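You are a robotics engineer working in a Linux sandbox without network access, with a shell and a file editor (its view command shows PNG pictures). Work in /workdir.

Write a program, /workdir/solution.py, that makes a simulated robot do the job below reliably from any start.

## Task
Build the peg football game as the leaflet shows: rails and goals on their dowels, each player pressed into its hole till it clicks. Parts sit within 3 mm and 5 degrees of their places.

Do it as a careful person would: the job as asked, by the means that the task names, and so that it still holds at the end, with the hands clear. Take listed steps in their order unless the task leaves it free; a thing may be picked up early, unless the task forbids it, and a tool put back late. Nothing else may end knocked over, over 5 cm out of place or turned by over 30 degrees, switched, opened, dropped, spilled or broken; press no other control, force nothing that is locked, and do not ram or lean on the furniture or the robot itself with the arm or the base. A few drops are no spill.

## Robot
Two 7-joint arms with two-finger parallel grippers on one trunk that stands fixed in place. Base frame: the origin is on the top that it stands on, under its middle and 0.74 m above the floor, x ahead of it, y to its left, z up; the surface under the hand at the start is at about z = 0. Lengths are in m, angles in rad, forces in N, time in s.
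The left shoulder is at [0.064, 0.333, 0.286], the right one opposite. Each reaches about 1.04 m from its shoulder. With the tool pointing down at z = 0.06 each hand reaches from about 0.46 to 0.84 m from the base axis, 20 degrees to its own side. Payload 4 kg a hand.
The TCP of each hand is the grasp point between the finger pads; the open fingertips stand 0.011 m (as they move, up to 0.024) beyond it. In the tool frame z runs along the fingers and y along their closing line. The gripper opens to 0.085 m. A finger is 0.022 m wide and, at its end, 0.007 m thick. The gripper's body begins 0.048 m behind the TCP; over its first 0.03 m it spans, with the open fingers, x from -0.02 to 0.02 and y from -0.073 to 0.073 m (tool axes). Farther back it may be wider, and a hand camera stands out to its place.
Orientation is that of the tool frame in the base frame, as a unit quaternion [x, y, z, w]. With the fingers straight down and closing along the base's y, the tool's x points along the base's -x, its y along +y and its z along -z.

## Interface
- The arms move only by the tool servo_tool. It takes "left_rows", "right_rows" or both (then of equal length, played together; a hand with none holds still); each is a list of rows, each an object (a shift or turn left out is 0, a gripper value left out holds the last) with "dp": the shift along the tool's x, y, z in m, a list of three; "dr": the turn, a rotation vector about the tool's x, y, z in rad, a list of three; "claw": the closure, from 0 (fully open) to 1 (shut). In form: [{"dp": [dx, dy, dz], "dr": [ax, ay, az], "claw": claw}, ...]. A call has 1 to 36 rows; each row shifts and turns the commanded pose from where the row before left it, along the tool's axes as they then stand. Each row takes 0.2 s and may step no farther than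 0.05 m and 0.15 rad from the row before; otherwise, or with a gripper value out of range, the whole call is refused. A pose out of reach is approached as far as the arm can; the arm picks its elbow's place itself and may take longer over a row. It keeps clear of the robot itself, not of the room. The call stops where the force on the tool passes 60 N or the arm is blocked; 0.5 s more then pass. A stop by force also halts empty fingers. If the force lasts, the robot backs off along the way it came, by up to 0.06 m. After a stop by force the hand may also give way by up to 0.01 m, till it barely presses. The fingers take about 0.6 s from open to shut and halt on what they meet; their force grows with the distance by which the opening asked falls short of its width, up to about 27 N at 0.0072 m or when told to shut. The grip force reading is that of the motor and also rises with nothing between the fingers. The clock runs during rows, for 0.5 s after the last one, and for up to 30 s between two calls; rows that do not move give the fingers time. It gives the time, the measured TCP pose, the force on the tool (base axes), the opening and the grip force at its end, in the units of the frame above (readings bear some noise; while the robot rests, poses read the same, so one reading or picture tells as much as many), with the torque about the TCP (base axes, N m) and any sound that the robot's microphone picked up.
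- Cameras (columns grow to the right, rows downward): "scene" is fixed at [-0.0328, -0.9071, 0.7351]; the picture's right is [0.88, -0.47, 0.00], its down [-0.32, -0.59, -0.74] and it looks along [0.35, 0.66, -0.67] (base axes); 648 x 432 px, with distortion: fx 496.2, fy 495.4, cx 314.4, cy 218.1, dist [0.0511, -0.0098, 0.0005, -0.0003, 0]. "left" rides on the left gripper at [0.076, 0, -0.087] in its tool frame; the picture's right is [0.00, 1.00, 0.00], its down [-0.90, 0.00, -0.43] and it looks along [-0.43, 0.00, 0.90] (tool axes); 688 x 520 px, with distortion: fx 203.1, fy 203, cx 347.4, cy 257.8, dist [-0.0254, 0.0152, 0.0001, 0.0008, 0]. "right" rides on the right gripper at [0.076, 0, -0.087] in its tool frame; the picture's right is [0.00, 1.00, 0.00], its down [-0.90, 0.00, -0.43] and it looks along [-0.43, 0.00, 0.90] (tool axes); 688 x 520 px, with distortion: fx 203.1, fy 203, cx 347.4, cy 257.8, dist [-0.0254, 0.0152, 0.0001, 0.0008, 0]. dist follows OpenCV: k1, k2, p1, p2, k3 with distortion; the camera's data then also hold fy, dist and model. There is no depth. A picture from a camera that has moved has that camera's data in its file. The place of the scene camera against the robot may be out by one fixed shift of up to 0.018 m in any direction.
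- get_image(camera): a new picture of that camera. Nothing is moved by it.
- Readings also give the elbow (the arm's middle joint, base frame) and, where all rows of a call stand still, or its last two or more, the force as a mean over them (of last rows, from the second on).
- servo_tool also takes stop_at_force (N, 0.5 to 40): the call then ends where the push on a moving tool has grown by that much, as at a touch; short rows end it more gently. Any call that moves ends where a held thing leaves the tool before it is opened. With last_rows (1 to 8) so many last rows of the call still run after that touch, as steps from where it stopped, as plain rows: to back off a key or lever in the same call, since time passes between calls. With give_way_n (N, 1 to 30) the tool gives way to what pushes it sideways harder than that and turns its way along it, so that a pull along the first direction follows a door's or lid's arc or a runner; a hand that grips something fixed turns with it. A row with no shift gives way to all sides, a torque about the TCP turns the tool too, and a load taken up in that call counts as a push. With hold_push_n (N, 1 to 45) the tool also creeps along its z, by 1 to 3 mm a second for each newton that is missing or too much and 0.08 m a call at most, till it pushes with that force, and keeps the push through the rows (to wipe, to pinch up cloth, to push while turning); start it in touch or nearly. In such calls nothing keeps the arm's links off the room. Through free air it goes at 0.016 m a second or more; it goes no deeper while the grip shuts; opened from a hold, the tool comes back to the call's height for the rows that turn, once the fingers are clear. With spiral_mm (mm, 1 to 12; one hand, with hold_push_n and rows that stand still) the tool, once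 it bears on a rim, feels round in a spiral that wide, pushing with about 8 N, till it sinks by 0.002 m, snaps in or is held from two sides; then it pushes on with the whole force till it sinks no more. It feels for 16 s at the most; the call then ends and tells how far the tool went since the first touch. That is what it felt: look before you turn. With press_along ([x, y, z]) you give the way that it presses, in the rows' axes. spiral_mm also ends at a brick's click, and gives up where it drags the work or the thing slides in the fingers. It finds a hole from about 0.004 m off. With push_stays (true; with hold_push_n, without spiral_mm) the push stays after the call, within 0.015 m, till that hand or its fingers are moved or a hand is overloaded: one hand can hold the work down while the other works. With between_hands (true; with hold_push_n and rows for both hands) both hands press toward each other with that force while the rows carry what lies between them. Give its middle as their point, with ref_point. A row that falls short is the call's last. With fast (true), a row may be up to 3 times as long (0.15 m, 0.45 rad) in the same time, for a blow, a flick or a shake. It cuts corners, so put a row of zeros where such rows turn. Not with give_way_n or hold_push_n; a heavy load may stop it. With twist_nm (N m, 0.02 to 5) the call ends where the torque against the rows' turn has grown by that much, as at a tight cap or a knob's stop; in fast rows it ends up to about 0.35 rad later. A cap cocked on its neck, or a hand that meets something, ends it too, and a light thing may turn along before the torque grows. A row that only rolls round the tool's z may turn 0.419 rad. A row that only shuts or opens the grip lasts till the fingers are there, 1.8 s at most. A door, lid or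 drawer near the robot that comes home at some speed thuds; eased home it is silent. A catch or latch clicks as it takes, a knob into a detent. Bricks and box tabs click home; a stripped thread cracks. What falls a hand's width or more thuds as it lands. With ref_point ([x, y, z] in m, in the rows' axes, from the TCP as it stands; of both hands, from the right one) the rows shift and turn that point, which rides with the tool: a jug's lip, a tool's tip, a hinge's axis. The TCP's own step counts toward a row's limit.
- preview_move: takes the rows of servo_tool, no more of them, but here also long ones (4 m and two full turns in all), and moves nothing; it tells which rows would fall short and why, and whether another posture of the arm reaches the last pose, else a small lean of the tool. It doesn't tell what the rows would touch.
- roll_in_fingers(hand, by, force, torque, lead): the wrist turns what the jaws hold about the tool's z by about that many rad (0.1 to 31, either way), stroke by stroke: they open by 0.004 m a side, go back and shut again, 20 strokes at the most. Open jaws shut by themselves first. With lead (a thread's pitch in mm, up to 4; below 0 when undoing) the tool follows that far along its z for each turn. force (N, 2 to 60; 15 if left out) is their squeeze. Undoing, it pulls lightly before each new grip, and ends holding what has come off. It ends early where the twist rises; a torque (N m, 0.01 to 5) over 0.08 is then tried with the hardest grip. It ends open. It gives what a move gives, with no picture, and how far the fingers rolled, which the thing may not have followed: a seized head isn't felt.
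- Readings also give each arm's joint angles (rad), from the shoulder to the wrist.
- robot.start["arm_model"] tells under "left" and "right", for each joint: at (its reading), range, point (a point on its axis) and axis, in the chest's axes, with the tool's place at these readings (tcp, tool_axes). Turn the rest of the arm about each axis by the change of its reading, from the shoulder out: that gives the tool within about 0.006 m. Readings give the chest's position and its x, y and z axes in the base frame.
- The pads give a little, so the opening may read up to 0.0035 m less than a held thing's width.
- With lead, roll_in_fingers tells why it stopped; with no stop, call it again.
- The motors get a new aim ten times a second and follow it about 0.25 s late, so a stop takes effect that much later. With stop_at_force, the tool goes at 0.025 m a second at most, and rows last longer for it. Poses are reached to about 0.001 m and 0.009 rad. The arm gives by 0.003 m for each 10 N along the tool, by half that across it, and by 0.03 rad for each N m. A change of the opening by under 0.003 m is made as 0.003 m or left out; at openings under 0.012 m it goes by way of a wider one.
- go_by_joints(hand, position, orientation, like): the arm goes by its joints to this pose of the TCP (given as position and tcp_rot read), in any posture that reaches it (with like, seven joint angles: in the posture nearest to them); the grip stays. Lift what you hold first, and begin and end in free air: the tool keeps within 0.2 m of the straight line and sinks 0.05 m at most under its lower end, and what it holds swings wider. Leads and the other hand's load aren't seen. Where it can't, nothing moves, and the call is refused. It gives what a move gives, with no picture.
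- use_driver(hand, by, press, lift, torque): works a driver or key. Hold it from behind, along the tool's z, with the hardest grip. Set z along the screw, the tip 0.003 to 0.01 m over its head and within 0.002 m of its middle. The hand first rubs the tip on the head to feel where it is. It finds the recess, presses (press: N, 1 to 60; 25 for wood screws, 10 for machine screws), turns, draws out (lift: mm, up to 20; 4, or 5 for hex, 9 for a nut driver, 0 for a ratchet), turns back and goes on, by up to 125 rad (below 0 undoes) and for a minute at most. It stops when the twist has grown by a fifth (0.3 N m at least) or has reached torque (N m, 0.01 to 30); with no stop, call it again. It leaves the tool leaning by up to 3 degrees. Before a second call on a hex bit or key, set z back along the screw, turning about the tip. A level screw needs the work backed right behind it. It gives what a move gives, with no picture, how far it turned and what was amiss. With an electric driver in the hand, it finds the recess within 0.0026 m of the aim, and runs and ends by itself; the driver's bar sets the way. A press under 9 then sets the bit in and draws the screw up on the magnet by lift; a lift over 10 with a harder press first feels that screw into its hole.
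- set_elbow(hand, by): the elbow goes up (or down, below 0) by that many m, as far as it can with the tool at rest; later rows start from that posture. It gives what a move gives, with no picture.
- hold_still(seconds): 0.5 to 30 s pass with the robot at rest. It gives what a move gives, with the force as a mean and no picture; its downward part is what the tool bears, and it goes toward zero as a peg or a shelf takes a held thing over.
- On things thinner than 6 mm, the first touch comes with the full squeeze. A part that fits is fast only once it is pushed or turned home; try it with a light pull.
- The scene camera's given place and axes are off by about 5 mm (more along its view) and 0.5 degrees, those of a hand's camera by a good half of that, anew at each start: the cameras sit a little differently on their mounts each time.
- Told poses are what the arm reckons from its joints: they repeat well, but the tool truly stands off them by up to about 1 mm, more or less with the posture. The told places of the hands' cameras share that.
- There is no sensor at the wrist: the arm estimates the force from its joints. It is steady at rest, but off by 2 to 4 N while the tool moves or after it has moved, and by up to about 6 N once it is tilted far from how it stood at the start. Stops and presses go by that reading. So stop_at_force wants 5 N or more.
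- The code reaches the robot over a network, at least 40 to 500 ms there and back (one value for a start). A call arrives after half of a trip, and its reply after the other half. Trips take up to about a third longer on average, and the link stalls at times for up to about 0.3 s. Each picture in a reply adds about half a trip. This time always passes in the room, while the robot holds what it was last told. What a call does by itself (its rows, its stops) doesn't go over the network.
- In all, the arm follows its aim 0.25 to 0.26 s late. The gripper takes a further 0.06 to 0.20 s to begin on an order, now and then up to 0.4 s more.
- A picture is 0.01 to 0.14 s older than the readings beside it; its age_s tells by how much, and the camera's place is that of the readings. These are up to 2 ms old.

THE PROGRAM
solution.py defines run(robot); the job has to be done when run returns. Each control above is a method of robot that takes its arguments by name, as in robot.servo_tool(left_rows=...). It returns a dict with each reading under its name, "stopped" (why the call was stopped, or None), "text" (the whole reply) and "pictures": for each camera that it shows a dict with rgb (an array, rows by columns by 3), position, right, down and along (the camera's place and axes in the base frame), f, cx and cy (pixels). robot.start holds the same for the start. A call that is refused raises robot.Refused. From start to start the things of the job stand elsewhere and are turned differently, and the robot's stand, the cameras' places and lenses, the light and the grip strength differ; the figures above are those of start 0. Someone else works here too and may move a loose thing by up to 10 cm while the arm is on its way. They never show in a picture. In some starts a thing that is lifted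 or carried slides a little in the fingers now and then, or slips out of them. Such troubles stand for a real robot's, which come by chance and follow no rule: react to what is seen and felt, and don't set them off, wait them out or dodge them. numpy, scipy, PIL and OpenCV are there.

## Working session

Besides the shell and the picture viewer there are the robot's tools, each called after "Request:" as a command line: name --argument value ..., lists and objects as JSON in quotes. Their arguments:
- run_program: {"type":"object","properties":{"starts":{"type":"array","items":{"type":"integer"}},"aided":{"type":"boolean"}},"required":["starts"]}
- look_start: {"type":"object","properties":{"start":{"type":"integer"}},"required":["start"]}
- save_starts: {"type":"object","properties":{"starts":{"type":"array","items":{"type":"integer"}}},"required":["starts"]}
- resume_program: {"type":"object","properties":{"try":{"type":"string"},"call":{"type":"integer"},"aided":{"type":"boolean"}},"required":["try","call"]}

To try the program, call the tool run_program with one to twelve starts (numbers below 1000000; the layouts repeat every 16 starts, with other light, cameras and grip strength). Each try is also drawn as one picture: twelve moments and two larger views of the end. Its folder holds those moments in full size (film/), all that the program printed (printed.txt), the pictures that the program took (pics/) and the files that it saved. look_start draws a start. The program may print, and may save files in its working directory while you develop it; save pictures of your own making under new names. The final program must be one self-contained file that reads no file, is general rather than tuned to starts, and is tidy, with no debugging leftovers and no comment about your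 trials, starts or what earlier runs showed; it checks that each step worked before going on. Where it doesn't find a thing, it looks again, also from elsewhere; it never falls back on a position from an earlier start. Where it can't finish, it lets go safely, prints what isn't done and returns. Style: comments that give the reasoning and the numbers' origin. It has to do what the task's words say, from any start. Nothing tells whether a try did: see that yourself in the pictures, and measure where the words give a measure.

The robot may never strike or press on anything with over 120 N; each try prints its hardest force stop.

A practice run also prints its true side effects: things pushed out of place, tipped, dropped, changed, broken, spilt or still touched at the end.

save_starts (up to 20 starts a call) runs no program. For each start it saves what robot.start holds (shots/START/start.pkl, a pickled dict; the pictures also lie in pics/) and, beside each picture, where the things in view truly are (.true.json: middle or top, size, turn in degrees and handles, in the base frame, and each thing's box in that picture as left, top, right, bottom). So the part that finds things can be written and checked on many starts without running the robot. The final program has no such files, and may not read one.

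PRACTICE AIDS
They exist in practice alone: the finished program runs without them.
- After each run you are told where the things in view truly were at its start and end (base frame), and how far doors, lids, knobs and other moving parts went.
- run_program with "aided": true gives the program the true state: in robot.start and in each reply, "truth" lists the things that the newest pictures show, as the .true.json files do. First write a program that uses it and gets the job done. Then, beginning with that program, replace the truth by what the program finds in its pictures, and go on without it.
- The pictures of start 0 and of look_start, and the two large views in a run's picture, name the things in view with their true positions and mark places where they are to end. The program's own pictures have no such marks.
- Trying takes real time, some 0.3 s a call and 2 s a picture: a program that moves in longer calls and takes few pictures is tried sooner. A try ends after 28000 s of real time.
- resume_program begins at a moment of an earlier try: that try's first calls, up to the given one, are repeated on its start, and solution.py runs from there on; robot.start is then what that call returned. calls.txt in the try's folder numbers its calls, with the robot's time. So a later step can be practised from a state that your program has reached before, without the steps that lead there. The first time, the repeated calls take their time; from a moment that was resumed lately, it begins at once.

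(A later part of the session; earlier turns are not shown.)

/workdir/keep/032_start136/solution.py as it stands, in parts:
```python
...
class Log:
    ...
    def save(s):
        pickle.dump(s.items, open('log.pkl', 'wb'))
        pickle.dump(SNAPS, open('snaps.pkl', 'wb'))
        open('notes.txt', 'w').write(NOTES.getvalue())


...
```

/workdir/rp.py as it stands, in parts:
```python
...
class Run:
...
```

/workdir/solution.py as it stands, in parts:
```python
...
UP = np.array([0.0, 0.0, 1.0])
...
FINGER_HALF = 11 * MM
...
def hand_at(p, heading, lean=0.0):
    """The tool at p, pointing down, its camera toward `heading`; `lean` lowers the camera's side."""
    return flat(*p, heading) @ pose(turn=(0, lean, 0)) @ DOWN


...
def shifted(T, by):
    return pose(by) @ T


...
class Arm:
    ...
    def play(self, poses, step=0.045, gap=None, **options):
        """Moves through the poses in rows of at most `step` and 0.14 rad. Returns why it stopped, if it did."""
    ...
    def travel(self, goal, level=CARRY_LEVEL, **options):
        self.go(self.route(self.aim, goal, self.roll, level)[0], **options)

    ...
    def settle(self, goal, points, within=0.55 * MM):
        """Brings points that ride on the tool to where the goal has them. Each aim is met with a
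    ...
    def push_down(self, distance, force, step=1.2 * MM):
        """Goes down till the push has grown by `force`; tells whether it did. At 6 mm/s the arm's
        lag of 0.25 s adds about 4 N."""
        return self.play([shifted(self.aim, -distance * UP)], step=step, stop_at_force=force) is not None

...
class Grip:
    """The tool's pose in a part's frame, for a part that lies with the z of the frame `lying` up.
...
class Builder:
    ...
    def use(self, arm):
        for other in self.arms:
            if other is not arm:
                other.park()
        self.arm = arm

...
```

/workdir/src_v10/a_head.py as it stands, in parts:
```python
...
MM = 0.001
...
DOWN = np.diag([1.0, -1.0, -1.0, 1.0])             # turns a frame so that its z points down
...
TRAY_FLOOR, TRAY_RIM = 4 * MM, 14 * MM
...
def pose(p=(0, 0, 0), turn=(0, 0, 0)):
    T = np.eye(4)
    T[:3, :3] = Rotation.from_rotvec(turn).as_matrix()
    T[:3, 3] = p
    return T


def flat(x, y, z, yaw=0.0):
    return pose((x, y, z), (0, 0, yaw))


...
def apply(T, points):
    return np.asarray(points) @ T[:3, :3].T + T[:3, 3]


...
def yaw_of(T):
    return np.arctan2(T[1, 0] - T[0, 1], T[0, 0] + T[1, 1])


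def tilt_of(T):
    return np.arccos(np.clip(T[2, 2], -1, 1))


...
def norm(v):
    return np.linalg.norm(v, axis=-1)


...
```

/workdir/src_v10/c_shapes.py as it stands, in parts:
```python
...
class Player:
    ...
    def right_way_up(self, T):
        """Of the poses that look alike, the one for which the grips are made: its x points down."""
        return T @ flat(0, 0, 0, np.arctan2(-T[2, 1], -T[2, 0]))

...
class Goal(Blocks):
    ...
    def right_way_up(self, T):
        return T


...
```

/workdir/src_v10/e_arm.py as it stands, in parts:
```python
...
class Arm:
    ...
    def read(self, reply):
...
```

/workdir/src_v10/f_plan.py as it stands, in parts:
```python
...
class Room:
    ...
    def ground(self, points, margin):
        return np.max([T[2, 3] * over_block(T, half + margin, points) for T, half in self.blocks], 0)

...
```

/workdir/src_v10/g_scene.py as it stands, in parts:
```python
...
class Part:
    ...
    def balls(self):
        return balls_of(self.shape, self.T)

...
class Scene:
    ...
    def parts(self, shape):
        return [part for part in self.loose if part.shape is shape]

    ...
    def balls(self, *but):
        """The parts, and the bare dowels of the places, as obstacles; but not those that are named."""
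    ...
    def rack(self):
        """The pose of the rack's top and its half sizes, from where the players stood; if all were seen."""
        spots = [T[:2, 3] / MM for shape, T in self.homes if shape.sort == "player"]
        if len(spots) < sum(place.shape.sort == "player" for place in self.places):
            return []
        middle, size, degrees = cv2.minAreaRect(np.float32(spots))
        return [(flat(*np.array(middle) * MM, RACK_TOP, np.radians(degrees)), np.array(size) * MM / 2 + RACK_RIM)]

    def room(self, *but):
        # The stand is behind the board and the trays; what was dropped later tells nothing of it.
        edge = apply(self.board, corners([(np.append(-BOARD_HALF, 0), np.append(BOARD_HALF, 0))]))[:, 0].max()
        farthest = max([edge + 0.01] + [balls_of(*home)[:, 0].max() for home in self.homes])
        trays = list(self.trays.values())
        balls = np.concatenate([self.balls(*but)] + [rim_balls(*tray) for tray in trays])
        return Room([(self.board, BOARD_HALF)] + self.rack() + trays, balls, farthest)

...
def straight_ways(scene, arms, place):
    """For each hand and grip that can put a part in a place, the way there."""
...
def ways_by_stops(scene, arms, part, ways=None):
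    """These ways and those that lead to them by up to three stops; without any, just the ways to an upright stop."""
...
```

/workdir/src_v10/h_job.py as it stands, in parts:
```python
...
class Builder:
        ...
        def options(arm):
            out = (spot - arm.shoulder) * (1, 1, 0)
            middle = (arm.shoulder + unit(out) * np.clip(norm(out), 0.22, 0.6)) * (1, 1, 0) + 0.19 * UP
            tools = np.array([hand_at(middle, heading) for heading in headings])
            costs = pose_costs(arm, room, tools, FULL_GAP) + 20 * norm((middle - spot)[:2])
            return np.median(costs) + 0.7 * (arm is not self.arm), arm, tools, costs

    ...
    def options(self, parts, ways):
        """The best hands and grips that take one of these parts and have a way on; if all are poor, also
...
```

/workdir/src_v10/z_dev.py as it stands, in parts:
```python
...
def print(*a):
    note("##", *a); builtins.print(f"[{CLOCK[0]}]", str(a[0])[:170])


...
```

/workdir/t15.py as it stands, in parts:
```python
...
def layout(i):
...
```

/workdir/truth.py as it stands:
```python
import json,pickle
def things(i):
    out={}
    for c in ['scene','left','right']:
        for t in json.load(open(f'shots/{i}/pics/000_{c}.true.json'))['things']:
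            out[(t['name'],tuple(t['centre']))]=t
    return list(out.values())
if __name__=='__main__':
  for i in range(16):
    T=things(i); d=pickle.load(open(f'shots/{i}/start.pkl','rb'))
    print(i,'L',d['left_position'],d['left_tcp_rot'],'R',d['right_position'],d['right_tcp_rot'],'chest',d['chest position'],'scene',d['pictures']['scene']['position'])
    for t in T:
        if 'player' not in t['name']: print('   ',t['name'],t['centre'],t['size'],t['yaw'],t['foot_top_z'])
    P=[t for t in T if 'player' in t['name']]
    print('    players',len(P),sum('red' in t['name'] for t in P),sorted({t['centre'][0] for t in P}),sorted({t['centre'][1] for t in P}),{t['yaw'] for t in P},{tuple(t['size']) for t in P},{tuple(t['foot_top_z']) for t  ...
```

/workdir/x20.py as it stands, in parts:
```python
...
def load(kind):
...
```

```bash
cd /workdir && cat > t18.py <<'E'
# planner for players that lie low beside walls (trenches, tray rims), in the 16 layouts
exec(open('t15.py').read().split("if __name__")[0])
def setup(i,k,rng):
    b=layout(i); sc=b.scene
    rails=[p for p in sc.loose if p.shape.sort=='rail']; side=[p for p in rails if p.shape.name=='side rail']; outer=max(side,key=lambda p:p.T[1,3]); yaw=(yaw_of(outer.T)+np.pi/2)%np.pi-np.pi/2
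    sc.trays['teal']=(flat(*outer.T[:2,3],TRAY_FLOOR,yaw)@pose((0,-0.0725,0)),np.array([0.162,0.11]))
    rk,half=sc.rack()[0]; yaw=(yaw_of(rk)+np.pi/4)%(np.pi/2)-np.pi/4
    sc.trays['orange']=(flat(*rk[:2,3],TRAY_FLOOR,yaw)@pose((0.0635,0.0,0)),np.array([0.1485,0.105]))
    for p in sc.places[:k]:
        ps=sc.parts(p.shape); sc.loose.remove(ps[rng.integers(len(ps))]); p.filled=True
    return b
def case(seed):
    rng=np.random.default_rng(seed); i=seed%16; k=rng.integers(12); b=setup(i,k,rng); sc=b.scene
    place=sc.places[k]; ps=sc.parts(place.shape); part=ps[rng.integers(len(ps))]; room=sc.room(part); shape=part.shape
    A,B=part.T[:2,3],(sc.board@place.seat)[:2,3]
    pts=np.array([(0,y*r,z) for z,r in ((-10,4),(-5,4),(0,7.5),(7,7.5),(14,7.5),(21,7.5),(27,5.6),(33,1)) for y in (-1,0,1)])*MM
    def at(x,y,h): 
        g=room.ground(np.array([x,y,0]),0); return flat(x,y,g,h)@pose((11*MM,0,7.5*MM),(0,-np.pi/2,0))
    def free(T):
        g=room.ground(apply(T,pts),0)
        return g.max()<5*MM and np.ptp(g)<MM and (norm(apply(T,pts)[:,None,:2]-room.balls[room.balls[:,2]<0.02,:2])-room.balls[room.balls[:,2]<0.02,3]).min()>0
    while True:
        p=A+rng.random()*(B-A)+rng.normal(size=2)*0.05; h=rng.uniform(0,6.283)
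        if p[0]<0.13 or p[0]>0.47: continue
        if rng.random()<0.6: h=rng.choice([yaw_of(sc.board),yaw_of(sc.trays['orange'][0])])+rng.integers(4)*np.pi/2+rng.normal()*0.08
        if free(at(*p,h)): break
    d=np.array([-np.sin(h),np.cos(h)])*MM
    for _ in range(rng.integers(60)):
        if free(at(*(p+d),h)) and 0.13<p[0]<0.47: p=p+d
    part.T=shape.right_way_up(at(*p,h)); part.stray=True
    return b,place,part,f"#{seed} L{i} k{k} {(p/MM).round()} z{part.T[2,3]/MM:.0f} h{np.degrees(h)%360:.0f}:"
def best(b,place,part):
    sc=b.scene; ways=ways_by_stops(sc,b.arms,part,straight_ways(sc,b.arms,place)); return b.options([part],ways)
def tell(o):
    cost,arm,grip,part,T,way=o
    if isinstance(grip,Push):
        m=way.T[:3,3]-part.T[:3,3]; t=T@grip.tool; return f" [{cost:.0f} {arm.name[0]} {'DRAG' if grip.on_top else 'PUSH'} {(m[:2]/MM).round()} t{np.degrees(tilt_of(t@DOWN)):.0f} {grip.kind}]"
    return f" [{cost:.0f} {arm.name[0]} GRIP {grip.kind[0][2]}/{grip.opening/MM:.0f}]"
if __name__=='__main__':
  for seed in range(int(sys.argv[1]),int(sys.argv[2])):
    b,place,part,s=case(seed); t0=time.time(); O=best(b,place,part)
    print(s+(tell(O[0]) if O else ' NONE')+f' {time.time()-t0:.0f}s',flush=True)
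E
(timeout 560 python3 t18.py 0 40 > o1.txt &  timeout 560 python3 t18.py 40 80 > o2.txt; wait); cat o1.txt o2.txt | grep -c GRIP;  cat o1.txt o2.txt | grep -v GRIP
```

```text
28
#0 L0 k10 [ 145. -443.] z8 h358: [13 r PUSH [  -4. -120.] t30 (6, False)] 6s
#1 L1 k5 [ 229. -366.] z8 h358: [21 r PUSH [-75.   3.] t30 (4, False)] 5s
#3 L3 k9 [ 399. -530.] z12 h270: [15 r PUSH [ 1. 90.] t0 (2, False)] 7s
#4 L4 k8 [ 425. -444.] z12 h173: [21 r DRAG [-45.   5.] t0 (4, True)] 6s
#8 L8 k8 [ 184. -275.] z8 h283: [19 l PUSH [-45.  -4.] t15 (4, False)] 6s
#10 L10 k9 [282. -97.] z7 h177: [21 r DRAG [-210.    7.] t15 (4, True)] 7s
#11 L11 k1 [252. -89.] z7 h4: [13 r PUSH [-105.   -8.] t30 (4, False)] 9s
#12 L12 k7 [ 261. -381.] z8 h48: [19 r PUSH [-149.  -13.] t30 (4, False)] 4s
#14 L14 k1 [ 178. -285.] z7 h197: [13 l PUSH [-1. 30.] t15 (2, False)] 6s
#18 L2 k10 [ 396. -367.] z8 h180: [22 r PUSH [45.  0.] t15 (0, False)] 7s
#20 L4 k10 [ 296. -392.] z7 h182: [31 l PUSH [-150.   -4.] t30 (4, False)] 7s
#21 L5 k3 [ 342. -562.] z12 h75: [13 r PUSH [ 44. -11.] t0 (0, False)] 5s
#22 L6 k9 [ 310. -387.] z8 h182: [53 r DRAG [135.   5.] t0 (0, True)] 6s
#24 L8 k4 [ 180. -235.] z7 h258: [13 r PUSH [-103.   22.] t30 (4, False)] 6s
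#26 L10 k10 [169. -99.] z7 h198: [13 r DRAG [-29.  -9.] t15 (4, True)] 6s
#29 L13 k11 [ 165. -443.] z8 h265: [19 r PUSH [-239.   20.] t30 (4, False)] 5s
#30 L14 k1 [ 334. -396.] z8 h180: [31 l PUSH [-195.    1.] t30 (4, False)] 7s
#31 L15 k6 [ 341. -442.] z12 h92: [15 r PUSH [60.  7.] t0 (0, False)] 6s
#32 L0 k10 [ 170. -398.] z8 h187: [15 r PUSH [-15. 104.] t30 (2, False)] 7s
#35 L3 k1 [ 166. -500.] z8 h276: [19 r PUSH [-45.  -2.] t30 (4, False)] 5s
#36 L4 k4 [ 206. -396.] z8 h171: [14 r PUSH [ 9. 59.] t30 (2, False)] 6s
#40 L8 k6 [ 294. -398.] z8 h178: [26 l PUSH [-150.    6.] t30 (4, False)] 6s
#42 L10 k1 [141. -86.] z8 h42: [14 l DRAG [-89. -81.] t15 (5, True)] 6s
#43 L11 k6 [226. -97.] z8 h184: [14 r PUSH [-3. 45.] t0 (2, False)] 7s
#45 L13 k11 [ 290. -389.] z7 h178: [18 r DRAG [-135.    5.] t30 (4, True)] 6s
#46 L14 k6 [ 289. -396.] z8 h180: [25 l PUSH [-150.    0.] t30 (4, False)] 7s
#47 L15 k1 [ 359. -397.] z8 h183: [39 r PUSH [119.  15.] t30 (0, False)] 5s
#49 L1 k0 [ 173. -287.] z8 h184: [13 l PUSH [-60.   7.] t30 (4, False)] 6s
#50 L2 k9 [ 349. -450.] z12 h135: [24 r PUSH [45.  1.] t0 (0, False)] 5s
#51 L3 k4 [ 357. -460.] z12 h190: [34 r DRAG [89. 15.] t0 (0, True)] 4s
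#52 L4 k11 [ 315. -377.] z8 h341: [17 r PUSH [-195.  -10.] t30 (4, False)] 5s
#53 L5 k9 [ 304. -297.] z8 h14: [16 r PUSH [  2. -30.] t15 (6, False)] 6s
#54 L6 k3 [ 211. -376.] z8 h352: [15 r DRAG [-60.  -1.] t30 (4, True)] 5s
#57 L9 k0 [ 297. -396.] z8 h174: [15 r PUSH [10. 74.] t0 (2, False)] 6s
#58 L10 k6 [230. -80.] z7 h359: [23 l PUSH [-180.    3.] t0 (4, False)] 9s
#59 L11 k9 [ 358. -210.] z12 h260: [17 r PUSH [-2. 90.] t0 (2, False)] 6s
#61 L13 k5 [ 386. -410.] z12 h359: NONE 5s
#62 L14 k5 [ 256. -366.] z8 h7: [21 r PUSH [-90.  -2.] t30 (4, False)] 6s
#63 L15 k5 [ 304. -382.] z8 h356: [27 l PUSH [164.  20.] t15 (0, False)] 6s
#64 L0 k6 [ 223. -348.] z7 h282: [19 r PUSH [-59. -12.] t30 (4, False)] 5s
#66 L2 k11 [ 287. -367.] z7 h1: [22 r PUSH [-135.   -2.] t30 (4, False)] 6s
#67 L3 k9 [ 201. -396.] z7 h175: [21 r DRAG [-60.  -3.] t30 (4, True)] 5s
#68 L4 k5 [ 407. -453.] z12 h170: [28 r DRAG [-15.   3.] t0 (4, True)] 6s
#69 L5 k0 [ 436. -383.] z8 h172: [32 r DRAG [-163.   24.] t15 (4, True)] 6s
#70 L6 k7 [ 195. -283.] z7 h1: [13 l PUSH [ -2. 135.] t15 (2, False)] 6s
#71 L7 k11 [ 228. -378.] z8 h14: [16 r PUSH [-175.  -43.] t30 (4, False)] 4s
#72 L8 k11 [ 279. -397.] z8 h186: [34 l PUSH [194.  19.] t30 (0, False)] 6s
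#73 L9 k9 [ 256. -385.] z7 h143: [13 r PUSH [ 6. 45.] t15 (2, False)] 6s
#74 L10 k2 [233. -96.] z8 h187: [19 l PUSH [-195.    7.] t0 (4, False)] 6s
#76 L12 k6 [ 235. -389.] z8 h8: [21 r PUSH [-120.  -10.] t30 (4, False)] 6s
#78 L14 k8 [ 339. -383.] z7 h191: [21 r DRAG [103.  21.] t0 (0, True)] 7s
#79 L15 k1 [ 360. -398.] z7 h181: [41 r PUSH [119.  15.] t30 (0, False)] 6s
```

```bash
cd /workdir && for d in $(ls -d keep/01[6-9]_* keep/02* runs/01[6-9]* 2>/dev/null); do f=$(ls $d/notes.txt $d/printed.txt 2>/dev/null | head -1); if grep -q ' 42\.[0-9]*, False' $f; then echo $d; grep -A8 ' 42\.[0-9]*, False' $f | cut -c1-200; fi; done | head -60
```

```text
keep/017_start1
[256 330s p52] plan the red player at (65, 55) mm on the board left 15.45 [ 236.76 -397.45    8.59] grip ((0, -5, 11.5), 42.9, False) 0.052000000000000005 tilts [20. 20.] headings [-102.  -66.] to ('s
[264 344s p56] mount [-0.6   1.89 -2.89] [-0.    0.16  0.01] -0.00532642827458195 [0.08 0.2 ]
[267 346s p57] confirm [ 0.21 -0.01  0.  ] 0.94 67
[269 348s p58] confirm [0.75 0.34 0.  ] 0.9 67
[269 348s p58] refit [ 237.34 -397.38    9.32] 0.3
[272 352s p59] both [-0.23  0.05  0.18] 0.93 0.9 67 [ 237.09 -397.35    9.61] [0.03 0.06 0.  ]
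[275 355s p59] gripped 0.0 [5.6 1.7 8.3] [ 1.43 -7.   27.62]
[276 357s p59] ## the red player at (65, 55) mm on the board: the red player is not between the fingers
[286 375s p62] fallen? red player 0.88 201 [ 226.94 -398.9     7.13] 83 90
[288 383s p62] plan the red player at (65, 55) mm on the board left 15.45 [ 226.94 -398.9     7.46] grip ((0, -5, 11.5), 42.9, False) 0.052000000000000005 tilts [20. 20.] headings [-97. -66.] to ('sto
[291 388s p63] confirm [ 1.36 -1.89  0.  ] 0.9 67
[293 390s p64] confirm [-0.43  1.91  0.  ] 0.84 67
[293 390s p64] refit [ 227.97 -400.46   10.03] 0.8
[296 394s p65] both [0.06 0.09 0.28] 0.81 0.81 67 [ 228.1  -400.47   10.86] [-0.09  0.37  0.  ]
[298 396s p65] gripped 0.0 [2.8 0.8 8.2] [ 1.22 -9.29 27.22]
[299 398s p65] ## the red player at (65, 55) mm on the board: the red player is not between the fingers
[309 416s p68] fallen? red player 0.79 201 [ 220.88 -400.05    8.  ] 95 89
[311 424s p68] plan the red player at (65, 55) mm on the board left 15.43 [ 220.88 -400.05    8.  ] grip ((0, 0, 11.5), 42.9, False) 0.052000000000000005 tilts [20. 20.] headings [-85. -66.] to ('stop
[314 430s p69] confirm [ 1.53 -1.25  0.  ] 0.87 67
[314 430s p69] ## the red player at (65, 55) mm on the board: the red player has too little room for this grip
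[315 430s p69] plan the red player at (65, 55) mm on the board left 18.74 [ 222.41 -401.3     8.  ] grip ((0, -5, 11.5), 42.9, False) 0.052000000000000005 tilts [20. 20.] headings [-90. -66.] to ('sto
[318 434s p70] confirm [-0.37  1.17  0.  ] 0.88 67
[320 436s p71] confirm [-0.14 -0.52  0.  ] 0.9 67
[320 436s p71] refit [ 222.   -400.54    8.01] 0.0
[323 439s p72] both [ 0.07 -0.07  0.12] 0.81 0.84 67 [ 222.07 -400.61    8.13] [-0.04 -0.04  0.  ]
[325 442s p72] gripped 42.9 [ 0.5 -1.5 -0.3] [  5.03 -11.74  20.92]
[330 453s p73] set down [ 2.6   0.02 -0.54] [ 0.7 -0.3  2.2]
[334 456s p73] plan the red player at (65, 55) mm on the board left 7.24 [ 410.24 -207.61   29.49] grip ((0, 0, 10), 15, False) 0.028 tilts [45. 45.] headings [24. 54.] to ('stop', array([258.21, -71.
[337 462s p74] confirm [ 5.16 -0.58  0.  ] 0.96 67
keep/017_start12
[364 476s p75] plan the blue player at (45, 0) mm on the board left 14.73 [ 246.33 -381.05    8.55] grip ((0, 0, 11.5), 42.9, False) 0.052000000000000005 tilts [20. 20.] headings [-101.  -25.] to ('st
[372 490s p79] mount [ 0.98 -1.04 -7.64] [-0.04  0.38 -0.15] -0.000352283626639048 [0.09 0.21]
[375 492s p80] confirm [-0.93  0.28  0.  ] 0.84 67
[377 494s p81] confirm [0.47 0.45 0.  ] 0.87 67
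[377 494s p81] refit [ 245.66 -380.75    9.92] 0.4
[379 496s p82] both [-0.39  0.   -0.27] 0.91 0.97 67 [ 245.29 -380.79    9.85] [-0.07 -0.03 -0.  ]
[381 499s p82] gripped 42.8 [-3.2 -0.7 -1.4] [-1.18  9.57 19.78]
[386 510s p83] set down [-1.32 -1.11  1.17] [-1.1 -1.1  0.1]
[390 514s p83] plan the blue player at (45, 0) mm on the board left 7.58 [249.48 -82.11  29.64] grip ((0, 0, 10), 15, False) 0.028 tilts [45. 45.] headings [65.  5.] to ('stop', array([ 412.03, -310.5
keep/017_start2
[407 524s p92] plan the blue player at (105, 0) mm on the board right 13.91 [ 358.19 -455.07   12.29] grip ((0, 0, 11.5), 42.9, False) 0.052000000000000005 tilts [20. 20.] headings [-67. -29.] to ('st
[410 531s p93] confirm [-0.79  0.01  0.  ] 0.93 67
[412 532s p94] confirm [ 0.43  0.34 -0.  ] 0.73 67
[412 532s p94] refit [ 357.58 -454.82   11.88] 0.5
[415 535s p95] both [ 0.09 -0.11  0.17] 0.76 0.6 67 [ 357.69 -454.92   11.89] [ 0.22  0.05 -0.  ]
[415 535s p95] ## the blue player at (105, 0) mm on the board: the blue player moved
[424 546s p98] fallen? blue player 0.94 201 [ 358.06 -454.57   11.79] 113 90
[425 546s p98] plan the blue player at (105, 0) mm on the board right 15.48 [ 358.06 -454.57   11.79] grip ((0, -5, 11.5), 42.9, False) 0.052000000000000005 tilts [0. 0.] headings [-67.   1.] to ('sto
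[428 555s p99] confirm [-0.09 -0.22  0.  ] 0.94 67
[430 556s p100] confirm [-0.45  0.8   0.  ] 0.91 67
[430 556s p100] neighbour blue player 0.0 0
[430 556s p100] refit [ 357.89 -454.77   12.75] 0.2
[433 560s p101] both [ 0.03 -0.12  0.  ] 0.9 0.87 67 [ 357.95 -454.93   12.83] [-0.04 -0.13  0.  ]
[437 564s p101] gripped 42.9 [ 1.3 -2.1 -0.6] [-5.07 11.91 15.93]
[442 575s p102] set down [-1.5  1.3  0.2] [-0.2 -0.8 -0.3]
[446 578s p102] plan the blue player at (105, 0) mm on the board right 9.66 [ 389.45 -205.05   29.27] grip ((0, 0, 4), 15, False) 0.028 tilts [45. 45.] headings [-89.  61.] to ('stop', array([232.03, 
keep/017_start3
[504 598s p107] plan the blue player at (-20, -55) mm on the board right 13.92 [ 276.7  -274.38   29.45] grip ((0, 0, 11.5), 42.9, False) 0.052000000000000005 tilts [20. 20.] headings [28. 33.] to ('s
[507 606s p108] confirm [-0.22  0.07 -0.  ] 0.76 67
```

```bash
cd /workdir && d=$(ls -d keep/023_start78 runs/023_start78 2>/dev/null | head -1); grep -n -B3 -A1 'shoved' $d/notes.txt | cut -c1-220 | head -32; python3 - <<'E'
from rp import *
r=Run('023_start78')
txt=open(r.d+'/notes.txt').read()
for c in [int(x) for x in re.findall(r'\[(\d+) \d+s p\d+\] shoved',txt)][:5]:
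    for i in range(c-5,c+1):
        n,k,rr=r.L[i]
        if 'right_position' in rr:
            T=pose(rr['right_position'],Rotation.from_quat(rr['right_tcp_rot']).as_rotvec())
            print(i,n,len(k.get('right_rows',[])),(apply(T,[(x,0,0.0228) for x in (-0.011,0.011)])/MM).round(1).tolist(),rr.get('right_contact_force'),(rr.get('stopped') or '')[:40])
    print()
E
```

```text
134-[335 413s p73] tray teal [386.  -4.] [197. 103.] 24.7
135-[336 413s p73] plan the blue player at (45, 0) mm on the board right 17.15 [ 345.85 -364.74    7.7 ] grip (0, False) 0.0 tilts [15. 15.] headings [-89. -89.] to ('stop', array([ 435.84, -363.5 ,    7.7 ]), 90)
136-[339 423s p74] confirm [-0.9 -0.7  0. ] 0.85 67
137:[342 432s p74] shoved [89.58  1.59  0.12] [89.99  1.24  0.  ] [-1.7  1.   1.4]
138-[343 434s p74] ## the blue player at (45, 0) mm on the board: the blue player had to be pushed to where it can be gripped
--
144-[356 458s p78] ## the blue player at (45, 0) mm on the board: the blue player has too little room for this grip
145-[357 458s p78] plan the blue player at (45, 0) mm on the board right 20.32 [ 364.02 -362.7     7.8 ] grip (4, False) 0.0 tilts [30. 30.] headings [-88. -88.] to ('stop', array([ 154.22, -371.69,    7.8 ]), 91)
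146-[360 466s p79] confirm [-0.55 -0.3   0.  ] 0.81 67
147:[364 482s p79] shoved [-213.09   -9.07    4.64] [-209.81   -8.98    0.  ] [-0.4 -1.   1.4]
148-[365 483s p79] ## the blue player at (45, 0) mm on the board: the blue player had to be pushed to where it can be gripped
--
150-[374 492s p82] tray orange [ 324. -510.] [206. 298.] 90.0
151-[375 492s p82] plan the blue player at (45, 0) mm on the board right 22.76 [ 363.57 -363.18    8.59] grip (4, False) 0.0 tilts [30. 30.] headings [-87. -87.] to ('stop', array([ 153.84, -373.8 ,    8.59]), 90)
152-[378 509s p83] confirm [-0.13  0.63  0.  ] 0.79 67
153:[383 525s p83] shoved [-214.53  -12.25    4.74] [-209.73  -10.62    0.  ] [1.6 0.3 2.6]
154-[384 527s p83] ## the blue player at (45, 0) mm on the board: the blue player had to be pushed to where it can be gripped
--
160-[397 554s p87] ## the blue player at (45, 0) mm on the board: the blue player has too little room for this grip
161-[398 554s p87] plan the blue player at (45, 0) mm on the board right 27.47 [ 364.04 -362.71    8.89] grip (4, False) 0.0 tilts [30. 30.] headings [-89. -89.] to ('stop', array([ 169.06, -365.4 ,    8.89]), 90)
162-[401 564s p88] confirm [-0.26 -0.15  0.  ] 0.82 67
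163:[406 579s p88] shoved [-201.05   -4.98    5.64] [-194.98   -2.69    0.  ] [ 0.6 -0.9  1.9]
164-[407 581s p88] ## the blue player at (45, 0) mm on the board: the blue player had to be pushed to where it can be gripped
--
170-[420 604s p92] ## the blue player at (45, 0) mm on the board: the blue player has too little room for this grip
171-[421 604s p92] plan the blue player at (45, 0) mm on the board right 30.56 [ 363.88 -362.74    7.65] grip (0, False) 0.0 tilts [0. 0.] headings [-89. -89.] to ('stop', array([ 453.87, -361.5 ,    7.65]), 90)
172-[424 614s p93] confirm [ 0.05 -0.2   0.  ] 0.84 67
173:[428 623s p93] shoved [83.71 -1.27  5.1 ] [89.99  1.24  0.  ] [-1.9  0.6 -0.5]
174-[429 625s p93] ## the blue player at (45, 0) mm on the board: the blue player had to be pushed to where it can be gripped
--
225-[569 815s p124] tray orange [ 325. -511.] [205. 295.] 89.5
226-[569 815s p124] tray teal [428.   7.] [ 60. 120.] 90.0
338 servo_tool 4 [[315.8, -297.0, 102.2], [316.1, -319.0, 102.0]] [-0.1, -1.5, 0.3] 
340 servo_tool 3 [[316.0, -370.5, 38.9], [317.6, -391.6, 33.0]] [-0.5, 1.5, 3.0] 
341 servo_tool 6 [[315.9, -369.9, 9.6], [317.4, -391.0, 3.7]] [-0.6, 0.1, 3.2] 
342 servo_tool 23 [[405.8, -368.5, 10.1], [407.4, -389.6, 4.3]] [-1.7, 1.0, 1.4] 

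359 servo_tool 3 [[415.1, -280.0, 103.1], [415.9, -302.0, 103.1]] [-0.9, 0.0, 2.3] 
361 servo_tool 4 [[415.4, -345.2, 68.2], [416.6, -364.2, 57.1]] [-0.5, 2.5, 2.4] 
362 servo_tool 6 [[415.2, -345.0, 38.1], [416.4, -364.0, 27.1]] [-2.7, 0.7, 3.3] 
363 servo_tool 36 [[271.7, -351.3, 40.1], [272.9, -370.3, 29.1]] [-0.2, -1.3, 0.4] 
364 servo_tool 17 [[203.2, -354.1, 41.3], [204.4, -373.0, 30.3]] [-0.4, -1.0, 1.4] 

379 servo_tool 4 [[414.3, -346.4, 70.9], [415.4, -365.4, 59.9]] [-1.3, 0.5, 1.4] 
380 servo_tool 1 [[415.6, -344.5, 66.6], [416.8, -363.5, 55.6]] [0.3, 0.7, 0.4] 
381 servo_tool 6 [[414.0, -345.9, 40.8], [415.0, -364.9, 29.8]] [-1.6, 1.1, 1.7] 
382 servo_tool 36 [[270.2, -353.9, 41.3], [271.2, -372.9, 30.3]] [-1.2, 0.5, 1.6] 
383 servo_tool 17 [[202.0, -357.3, 41.4], [203.0, -376.3, 30.4]] [1.6, 0.3, 2.6] 

402 servo_tool 4 [[412.4, -348.9, 71.8], [412.6, -367.9, 60.8]] [-1.6, 1.8, 2.9] 
403 servo_tool 1 [[417.6, -346.9, 66.4], [417.9, -366.0, 55.4]] [-0.5, 0.5, 0.8] 
404 servo_tool 6 [[412.7, -348.9, 41.6], [412.9, -367.9, 30.6]] [-0.3, 0.0, 3.0] 
405 servo_tool 36 [[268.4, -351.1, 42.2], [268.5, -370.1, 31.2]] [1.2, 0.2, 3.3] 
406 servo_tool 13 [[216.5, -352.0, 42.3], [216.6, -371.0, 31.3]] [0.6, -0.9, 1.9] 

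423 servo_tool 12 [[326.9, -285.6, 108.2], [327.1, -307.6, 108.0]] [-1.7, 1.2, 1.5] 
425 servo_tool 3 [[326.5, -361.5, 42.5], [326.6, -383.5, 42.3]] [0.0, 0.0, 2.2] 
426 servo_tool 1 [[333.9, -359.8, 37.8], [334.0, -381.8, 38.0]] [-0.9, 0.4, 0.7] 
427 servo_tool 6 [[326.8, -361.5, 12.5], [326.9, -383.5, 12.5]] [-0.7, -0.1, 2.5] 
428 servo_tool 23 [[416.6, -360.6, 12.7], [416.7, -382.6, 12.7]] [-1.9, 0.6, -0.5] 
```

```bash
cd /workdir && cat > x40.py <<'E'
from rp import *
for d in sorted(sum([glob.glob('keep/'+a) for a in sys.argv[1:]],[])):
    try: L=pickle.load(open(d+'/log.pkl','rb'))
    except: continue
    tp=lambda r,h:pose(r[h+'_position'],Rotation.from_quat(r[h+'_tcp_rot']).as_rotvec())
    aim={h:tp(L[0][2],h) for h in ('left','right')}; offs=[]; out=[]; prev={'left':0,'right':0}; laststop={}
    for i,(n,k,r) in enumerate(L):
        for h in aim:
            if n=='go_by_joints' and k['hand']==h: aim[h]=tp(r,h)
            if n=='servo_tool' and h+'_rows' in k:
                for row in k[h+'_rows']: aim[h]=aim[h]@pose(row.get('dp',(0,0,0)),row.get('dr',(0,0,0)))
                if r['stopped'] or 'out of reach' in r['text'] or 'spiral_mm' in k: aim[h]=tp(r,h); laststop[h]=(i,(r['stopped'] or r['text'])[:90]); continue
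                o=norm((tp(r,h)-aim[h])[:3,3])/MM
                if o>12: aim[h]=tp(r,h); laststop[h]=(i,'far'); 
                if tp(r,h)[2,3]>0.1:
                    offs.append(o)
                    if o>4 and prev[h]<=4: out.append(f"   {i} {h} {((tp(r,h)-aim[h])[:3,3]/MM).round(1)} last stop {laststop.get(h)} {r['text'][:0]}")
                    prev[h]=o
    print(d,np.percentile(offs,[50,90,99,100]).round(1)); print('\n'.join(out[:3])) if out else None
E
python3 x40.py '023_start78' '029*' '025*' | cut -c1-200
```

```text
keep/023_start78 [1.2 6.6 8.5 8.7]
   367 right [-2.1 -0.6  4.9] last stop (304, 'stopped in row 9 (right hand): the force on the tool changed by as much as was asked; the ') 
keep/025_start108 [1.1 2.2 2.7 2.7]
keep/025_start109 [1.1 2.9 7.7 8. ]
   572 right [ 5.7  4.6 -1. ] last stop (570, 'time_s: 771.9\nleft_position: [0.3403, 0.5226, 0.2562]\nleft_tcp_rot: [0.956, 0.294, 0.001, ') 
keep/025_start110 [1.3 2.5 2.9 3. ]
keep/025_start111 [1.  2.  2.4 2.5]
keep/025_start112 [0.9 1.7 2.2 2.3]
keep/025_start113 [1.  2.  3.2 3.6]
keep/025_start114 [1.2 1.9 2.8 2.9]
keep/025_start115 [1.1 1.9 2.7 2.7]
keep/025_start116 [1.1 2.1 2.6 2.6]
keep/025_start117 [1.2 2.1 3.2 5.1]
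   595 right [ 4.1  2.7 -1.2] last stop (591, 'time_s: 791.6\nleft_position: [0.3402, 0.5213, 0.2563]\nleft_tcp_rot: [0.956, 0.294, -0.001,') 
keep/025_start118 [1.  1.9 2.3 2.3]
keep/025_start119 [0.9 2.  2.3 2.3]
keep/029_start120 [0.9 1.6 2.4 3.1]
keep/029_start121 [1.  2.  3.1 3.2]
keep/029_start122 [1.2 1.9 3.5 4.8]
   605 left [4.8 0.8 0.5] last stop None 
keep/029_start123 [1.2 1.9 2.7 3. ]
keep/029_start124 [1.1 2.  2.5 2.6]
keep/029_start125 [0.9 1.8 2.4 2.4]
keep/029_start126 [1.1 2.7 5.1 5.1]
   548 right [-3.  -2.5  1.9] last stop (532, 'stopped in row 12 (right hand): the force on the tool changed by as much as was asked; the') 
   580 right [-3.8 -1.7  2. ] last stop (532, 'stopped in row 12 (right hand): the force on the tool changed by as much as was asked; the') 
keep/029_start127 [1.2 2.1 3.  3.7]
keep/029_start128 [1.  2.  3.1 3.5]
keep/029_start129 [1.1 2.3 3.3 3.4]
keep/029_start130 [1.1 2.  3.1 3.6]
keep/029_start131 [1.1 1.7 2.2 2.6]
```

```bash
cd /workdir && for d in $(ls -d keep/017_start[3579] keep/018* keep/019* keep/02* 2>/dev/null); do f=$(ls $d/notes.txt $d/printed.txt 2>/dev/null | head -1); if grep -q ' 42\.[0-9]*, False' $f; then echo $d; grep -A9 ' 42\.[0-9]*, False' $f | cut -c1-170; fi; done | head -40; ls -d src_v*; grep -n -B3 -A3 '42.9\|shape.height / MM\|end to end' src_v*/f_plan.py | cut -c1-200 | head -40
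```

```text
keep/017_start3
[504 598s p107] plan the blue player at (-20, -55) mm on the board right 13.92 [ 276.7  -274.38   29.45] grip ((0, 0, 11.5), 42.9, False) 0.052000000000000005 tilts [20. 
[507 606s p108] confirm [-0.22  0.07 -0.  ] 0.76 67
[509 608s p109] confirm [0.53 0.02 0.  ] 0.69 67
[509 608s p109] refit [ 276.48 -274.49   29.44] 0.8
[512 611s p110] both [-0.01  0.49 -0.11] 0.62 0.57 67 [ 276.39 -274.     29.14] [ 0.11  0.29 -0.  ]
[512 611s p110] ## the blue player at (-20, -55) mm on the board: the blue player moved
[521 622s p113] fallen? blue player 0.77 201 [ 276.71 -274.26   28.96] 28 90
[522 622s p113] plan the blue player at (-20, -55) mm on the board right 15.8 [ 276.71 -274.26   29.45] grip ((0, -5, 11.5), 42.9, False) 0.052000000000000005 tilts [20. 
[525 630s p114] confirm [-0.2   0.33  0.  ] 0.84 67
[527 632s p115] confirm [ 0.36 -0.36  0.  ] 0.73 67
[527 632s p115] refit [ 276.44 -274.39   28.98] 1.0
[530 635s p116] both [0.   0.48 0.32] 0.69 0.55 67 [ 276.36 -273.9    29.01] [ 0.04  0.28 -0.  ]
[530 635s p116] ## the blue player at (-20, -55) mm on the board: the blue player moved
[539 646s p119] fallen? blue player 0.77 201 [ 276.98 -274.13   27.86] 29 90
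[541 653s p119] plan the blue player at (-20, -55) mm on the board left 17.66 [ 276.98 -274.13   29.5 ] grip ((0, 5, 11.5), 42.9, False) 0.052000000000000005 tilts [20. 2
[549 666s p123] mount [0.39 0.89 7.27] [-0.09  0.04  0.07] 0.004141057501760468 [0.1  0.26]
[552 667s p124] confirm [-0.61  0.45  0.  ] 0.96 67
[554 669s p125] confirm [ 0.59 -0.38  0.  ] 0.96 67
[554 669s p125] refit [ 276.53 -273.87   30.73] 0.6
[557 673s p126] both [ 0.03 -0.15  0.03] 0.89 0.88 67 [ 276.56 -274.06   31.03] [-0.03 -0.25  0.  ]
[559 675s p126] gripped 42.7 [ 0.3 -0.1  0.3] [ -4.91 -11.63  17.43]
[564 686s p127] set down [0.38 1.35 1.33] [-0.8 -0.8 -1.2]
[568 689s p127] preview left hand would fall short: row 3, 4, 5, 6, 7, 8, 9, 10, 11, 12, 13, 14 (row 3: the arm would meet the other arm; short by 0.001 m and 0.052 rad; 
[569 689s p127] preview left hand would fall short: row 3, 4, 5, 6, 7, 8, 9, 10, 11, 12, 13, 14 (row 3: the arm would meet the other arm; short by 0.005 m and 0.454 rad; 
keep/017_start7
[250 360s p53] plan the red player at (65, 55) mm on the board left 14.48 [ 202.76 -393.89    8.32] grip ((0, 0, 11.5), 42.9, False) 0.052000000000000005 tilts [20. 20.] 
[258 380s p57] mount [-1.83 -0.21 -1.45] [-0.08  0.14  0.01] -0.00034343154159828597 [0.11 0.25]
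[261 384s p58] confirm [0.26 0.08 0.  ] 0.94 67
[263 386s p59] confirm [0.19 0.33 0.  ] 0.94 67
[263 386s p59] refit [ 203.21 -393.75    8.83] 0.6
[266 390s p60] both [-0.14  0.12  0.36] 0.94 0.94 67 [ 203.03 -393.65    9.2 ] [-0.04  0.06  0.  ]
[268 393s p60] gripped 32.4 [2.1 1.9 8.4] [-2.75 -6.98 24.79]
[269 396s p60] ## the red player at (65, 55) mm on the board: the red player is not between the fingers
[270 398s p60] stopped the pose is out of reach None time_s: 397.6
left_position: [0.1941, -0.3817, 0.181]
keep/017_start9
[130 213s p36] plan the red player at (-65, 55) mm on the board right 20.35 [ 358.59 -415.28   12.17] grip ((0, 5, 11.5), 42.9, False) 0.052000000000000005 tilts [0. 0.] 
[133 220s p37] confirm [-0.27 -0.13  0.  ] 0.91 67
[135 222s p38] confirm [ 0.04 -0.32  0.  ] 0.88 67
src_v10
src_v2
src_v3
src_v4
src_v5
src_v6
src_v7
src_v8
src_v9
src_v5/f_plan.py-64-                 for z in (10, 4, 16) for opening in (28, 21) for way in tipping + plain]
src_v5/f_plan.py-65-                + [Grip((0, 0, z), 5.2, width, width + 8, *way, 4, on_back)
src_v5/f_plan.py-66-                   for z, width in ((33, 11.2), (-12, 8)) for way in plain]
src_v5/f_plan.py:67:                + [Grip((0, y, 11.5), 5.2, 42.9, 52, heading + np.pi / 2, lean, 2 + abs(y) / 5, on_back)
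src_v5/f_plan.py-68-                   for y in (0, -5, 5) for heading, lean in plain])
src_v5/f_plan.py-69-    if shape.sort == "goal":
src_v5/f_plan.py-70-        return [Grip((0, 0, 26), 8, 64, opening, *way, (80 - opening) / 8, flat(0, 0, 0, side) @ on_back)
```

```bash
cd /workdir && sed -n 1,95p src/d_find.py; cat ed.py; cat build.py
```

```text
# ------------------------------------------------------------------------------------------------
# Finding things anywhere in a picture
# ------------------------------------------------------------------------------------------------
def fit_board(view, guess):
    """The board's pose near a guess, or None. Lines of both directions have to agree, as a board
    that slid along its lines would still fit those. Parts may hide two thirds of them; behind the
    fingers that hold a goal, as few as six points of one direction stay in sight."""
    found = fit([view], PITCH, guess, (0.01, 0.01, 0.003, 0, 0, 0.05))
    points, along = apply(found.T, PITCH.points), PITCH.along @ found.T[:3, :3].T
    good, uv, n = find_lines(view, points, along, 2 * MM)
    seen = view.sees(points)
    good &= np.abs(dot(view.project(points) - uv, n)) < 0.9
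    for axis in (0, 1):
        these = seen & (np.abs(PITCH.along[:, axis]) > 0.7)
        if good[these].sum() < max(np.clip(0.7 * these.sum(), 4, 10), 0.3 * these.sum()):
            return None
    return found.T


def find_board(view, level):
    """Slides a pattern of the green pitch and its red and blue boxes over a plan of the picture."""
    cell = 4 * MM
    _, _, stats, middles = cv2.connectedComponentsWithStats((view.colour("green") > 0.5).astype(np.uint8))
    for i in 1 + np.argsort(-stats[1:, cv2.CC_STAT_AREA])[:3]:
        points, uv, seen = view.plan(view.on_level(middles[i], level), 0.4, cell, level)
        plan = np.dstack([view.sample(view.colour(c), uv) * seen for c in ("green", "red", "blue")])
        x, y = np.meshgrid(np.arange(-54, 55) * cell, np.arange(-54, 55) * cell)
        best = []
        for yaw in np.radians(np.arange(0, 360, 3)):
            u, v = x * np.cos(yaw) + y * np.sin(yaw), y * np.cos(yaw) - x * np.sin(yaw)
            box = (np.abs(u) > BOX_FRONT) & (np.abs(u) < PITCH_HALF[0]) & (np.abs(v) < BOX_HALF)
            green = (np.abs(u) < BOARD_HALF[0]) & (np.abs(v) < BOARD_HALF[1]) & ~box
            pattern = np.dstack([2.0 * green - 1, 2.0 * (box & (u < 0)), 2.0 * (box & (u > 0))])
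            _, score, _, (c, r) = cv2.minMaxLoc(cv2.matchTemplate(plan, pattern.astype(np.float32), cv2.TM_CCORR))
            best.append((score, yaw, r + 54, c + 54))
        for _, yaw, r, c in sorted(best, reverse=True)[:3]:
            board = fit_board(view, flat(*points[r, c], yaw))
            if board is not None:
                return fit_board(view, board)
    return None


def find_tray(views, colour):
    """The pose of a tray's floor and its half sizes, or None unless the whole tray is in sight. On the
    level of its rim all pictures agree on its outline. What lies in it cuts it into pieces."""
    plans = [view.plan(views[0].eye, 0.5, 2 * MM, TRAY_RIM) for view in views]
    fits = np.min([np.where(seen, view.sample(view.colour(colour), uv), np.inf)
                   for view, (_, uv, seen) in zip(views, plans)], 0)
    pieces = cv2.morphologyEx(np.uint8((fits > 0.5) & (fits <= 1)), cv2.MORPH_OPEN, np.ones((3, 3)))
    count, labels = cv2.connectedComponents(cv2.dilate(pieces, np.ones((21, 21))))
    if count < 2:
        return None
    tray = (labels == np.bincount(labels[pieces > 0]).argmax()) & (pieces > 0)
    middle, size, degrees = cv2.minAreaRect(np.float32(plans[0][0][tray][:, :2] / MM))
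    note("tray", colour, np.round(middle), np.round(size), round(degrees, 1))  #DEV
    if np.abs(np.sort(size) - TRAYS[colour]).max() > 12:
        return None
    return flat(*np.array(middle) * MM, TRAY_FLOOR, np.radians(degrees)), np.array(size) * MM / 2 + MM


def find_strips(view, z, size, colour, ends=True, count=8):
    """Poses of level rectangles of this size and colour at height z, the long side along x. Their
    sides, and their ends if asked, have to show as steps in a plan of the picture."""
    cell = 2 * MM
    points, uv, seen = view.plan(view.eye, 0.8 * view.eye[2] + size[0] / 2, cell, z)
    picture = np.log(view.sample(view.rgb, uv) + 25)
    layers = np.dstack([picture, view.sample(view.colour(colour), uv) * seen]).astype(np.float32)
    n = len(layers)
    length, width = (int(round(s / cell)) for s in size)
    hits = []
    for yaw in np.arange(0, np.pi, min(0.1, 2.5 * cell / size[0])):
        M = cv2.getRotationMatrix2D(((n - 1) / 2, (n - 1) / 2), np.degrees(yaw), 1)
        turned = cv2.warpAffine(layers, M, (n, n))
        score = cv2.blur(turned[..., 3], (length, max(1, width - 2))) ** 2
        for axis, span, apart in ((0, (length, 1), width), (1, (1, width - 2), length))[:1 + ends]:
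            step = np.roll(turned[..., :3], 1, axis) - np.roll(turned[..., :3], -1, axis)
            step = cv2.blur(ramp(np.sqrt(cv2.transform(step * step, np.ones((1, 3)))), 0.05, 0.45), span)
            score *= np.sqrt(np.maximum(np.roll(step, apart // 2, axis) * np.roll(step, apart // 2 - apart, axis), 0))
        rows, cols = np.nonzero((score == cv2.dilate(score, np.ones((7, 15)))) & (score > 0.08))
        back = cv2.invertAffineTransform(M)
        hits += [(score[r, c], points[0, 0, :2] + cell * (back @ (c, r, 1)), yaw) for r, c in zip(rows, cols)]
    kept = []
    for _, p, yaw in sorted(hits, key=lambda hit: -hit[0]):
        if len(kept) < count and all(norm(p - T[:2, 3]) > 5 * MM for T in kept):
            kept.append(flat(*p, z, yaw))
    return kept


def has_holes(view, shape, T, if_hidden=False):
    """Whether the holes in sight are darker than the face around them."""
    ratios = []
    for hole in shape.holes:
        points = apply(T, np.vstack([hole, arc(hole, 5.3 * MM, np.arange(8) * np.pi / 4)[0]]))
        if view.sees(points)[0]:
            brightness = view.sample(view.rgb, view.project(points)).sum(-1)
def sub(f,a,b):
    f='src/'+f; s=open(f).read(); assert s.count(a)==1,(f,s.count(a),a); open(f,'w').write(s.replace(a,b))
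def cut(f,a,z,b):
    """replace from the start of a up to (not including) z; z None: to the end"""
    f='src/'+f; s=open(f).read(); assert s.count(a)==1,(f,s.count(a),a); i=s.index(a); j=len(s) if z is None else s.index(z,i+1); open(f,'w').write(s[:i]+b+s[j:])
import glob,sys
final='final' in sys.argv
out=''
for f in sorted(glob.glob('src/*.py')):
    if final and 'z_dev' in f: continue
    for l in open(f):
        if final and l.rstrip().endswith('#DEV'): continue
        out+=l
drops=[a[6:] for a in sys.argv if a.startswith('drops=')]
out=out.replace('__DROPS__',drops[0] if drops else '[]')
nud=[a[7:] for a in sys.argv if a.startswith('nudges=')]
out=out.replace('__NUDGES__',nud[0] if nud else '[]')
open('solution.py','w').write(out); compile(out,'solution.py','exec'); print(len(out.splitlines()),'lines')
```

```bash
cd /workdir && cat > mkprobe6.py <<'E'
# probe: does a player on the table follow the fingertips, by push and lean
import subprocess
subprocess.run(['python3','build.py'])
s=open('solution.py').read()+'''

def run(robot):
    robot=Log(robot); robot.start=dict(robot.start); robot.start['pictures']={h:robot.get_image(camera=h)['pictures'][h] for h in ('left','right')}
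    b=Builder(robot); arm=b.arms[1]; b.use(arm); c=np.array([0.39,-0.01,0.007])
    def where():
        arm.travel(hand_at((c[0]-0.06,c[1],0.1),0),level=0.1,gap=0)
        r=robot.get_image(camera='left'); t=min([t for t in r['truth'] if 'player' in t['name']],key=lambda t:norm(np.array(t['centre'])-c))
        print(f"{t['centre']} {t['yaw']}"); return np.array(t['centre']),np.radians(t['yaw']-90)
    for depth,lean,gap,way in [(1.5,0,0,1),(3.5,0,0,-1),(3,0.26,0,1),(3,0,0.006,-1),(3,0,0.009,1)]:
        c,h=where(); h=(h+np.pi/2)%np.pi-np.pi/2; top=flat(c[0],c[1],0.015,h)@pose((-np.sign(lean)*FINGER_HALF,0,0))
        T=top@Grip((0,0,0),0,0,0,0,lean).tool
        arm.travel(shifted(T,0.03*UP),level=0,gap=gap); arm.settle(shifted(T,0.008*UP),np.zeros((1,3)))
        arm.push_down(0.016,5); z=arm.tool[2,3]-T[2,3]; arm.play([shifted(arm.aim,-depth*MM*UP)]); f=arm.force
        arm.play([shifted(arm.aim,way*0.012*flat(0,0,0,h)[:3,0])],step=0.002)
        print(f"depth {depth} lean {lean} gap {arm.gap} touch {z/MM:.1f} f {f} then {arm.force} moved {(arm.tool-T)[:3,3]/MM}")
        arm.play([shifted(arm.aim,0.04*UP)],step=0.005)
    where()
    robot.save()
'''
open('solution.py','w').write(s)
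E
python3 mkprobe6.py
```

```text
2382 lines
```

Request:
resume_program --try "030_start136" --call 50 --aided true

```text
start 136: the program ran to its end; ended at 152 s after 52 calls; force stops 0; side effects: none; picture: runs/034_start136/film.png
truly, at the start (base frame, m): football board middle [0.297, -0.198, 0.016], turned -85.0 degrees; long side rail middle [0.324, 0.179, 0.014], turned 1.0 degrees; short end rail middle [0.326, 0.082, 0.014], turned 1.0 degrees; goal middle [0.377, -0.51, 0.024], turned 0.0 degrees; long side rail middle [0.325, 0.131, 0.014], turned 1.0 degrees; short end rail middle [0.327, 0.03, 0.014], turned 1.0 degrees; goal middle [0.437, -0.51, 0.024], turned 0.0 degrees; red player middle [0.315, -0.588, 0.026], turned -90.0 degrees; red player middle [0.26, -0.588, 0.026], turned -90.0 degrees; red player middle [0.205, -0.536, 0.026], turned -90.0 degrees; red player middle [0.315, -0.536, 0.026], turned -90.0 degrees; red player middle [0.205, -0.432, 0.026], turned -90.0 degrees; red player middle [0.205, -0.484, 0.026], turned -90.0 degrees; blue player middle [0.26, -0.432, 0.026], turned -90.0 degrees; blue player middle [0.26, -0.536, 0.026], turned -90.0 degrees; blue player middle [0.315, -0.484, 0.026], turned -90.0 degrees
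truly, at the end (base frame, m): football board middle [0.297, -0.198, 0.016], turned -85.0 degrees; long side rail middle [0.324, 0.179, 0.014], turned 1.0 degrees; short end rail middle [0.326, 0.082, 0.014], turned 1.0 degrees; goal middle [0.377, -0.51, 0.024], turned 0.0 degrees; long side rail middle [0.325, 0.131, 0.014], turned 1.0 degrees; short end rail middle [0.327, 0.03, 0.014], turned 1.0 degrees; goal middle [0.437, -0.51, 0.024], turned 0.0 degrees; red player middle [0.39, -0.014, 0.008], turned 95.0 degrees; red player middle [0.26, -0.588, 0.026], turned -90.0 degrees; red player middle [0.205, -0.536, 0.026], turned -90.0 degrees; red player middle [0.315, -0.536, 0.026], turned -90.0 degrees; red player middle [0.205, -0.432, 0.026], turned -90.0 degrees; red player middle [0.205, -0.484, 0.026], turned -90.0 degrees; blue player middle [0.26, -0.432, 0.026], turned -90.0 degrees; blue player middle [0.26, -0.536, 0.026], turned -90.0 degrees; blue player middle [0.315, -0.484, 0.026], turned -90.0 degrees
[5] [0.39, -0.01, 0.007] 97.0
[12] depth 1.5 lean 0 gap 0.0 touch 0.6 f [0.3 2.2 3. ] then [-1.2  1.5  3. ] moved [11.   0.7  0. ]
[15] [0.39, -0.01, 0.007] 97.0
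[21] depth 3.5 lean 0 gap 0.0 touch 0.3 f [-2.1  2.4  5.1] then [3.8 1.5 3.7] moved [-9.7 -1.7  0.4]
[24] [0.389, -0.011, 0.007] 95.0
[33] depth 3 lean 0.26 gap 0.0 touch 0.3 f [-0.8  1.3  4.3] then [0.6 1.1 6.4] moved [12.57  0.28  0.04]
[36] [0.39, -0.014, 0.008] 95.0
[41] depth 3 lean 0 gap 0.0056 touch 1.3 f [-1.8  2.2  7.4] then [3.7 5.  5.1] moved [-8.3 -0.9  1.2]
[44] [0.39, -0.014, 0.008] 95.0
[49] depth 3 lean 0 gap 0.0099 touch 7.0 f [0.1 2.3 5.9] then [-4.9  0.2  5.6] moved [ 9.6 -0.9  7. ]
[52] [0.39, -0.014, 0.008] 95.0
```

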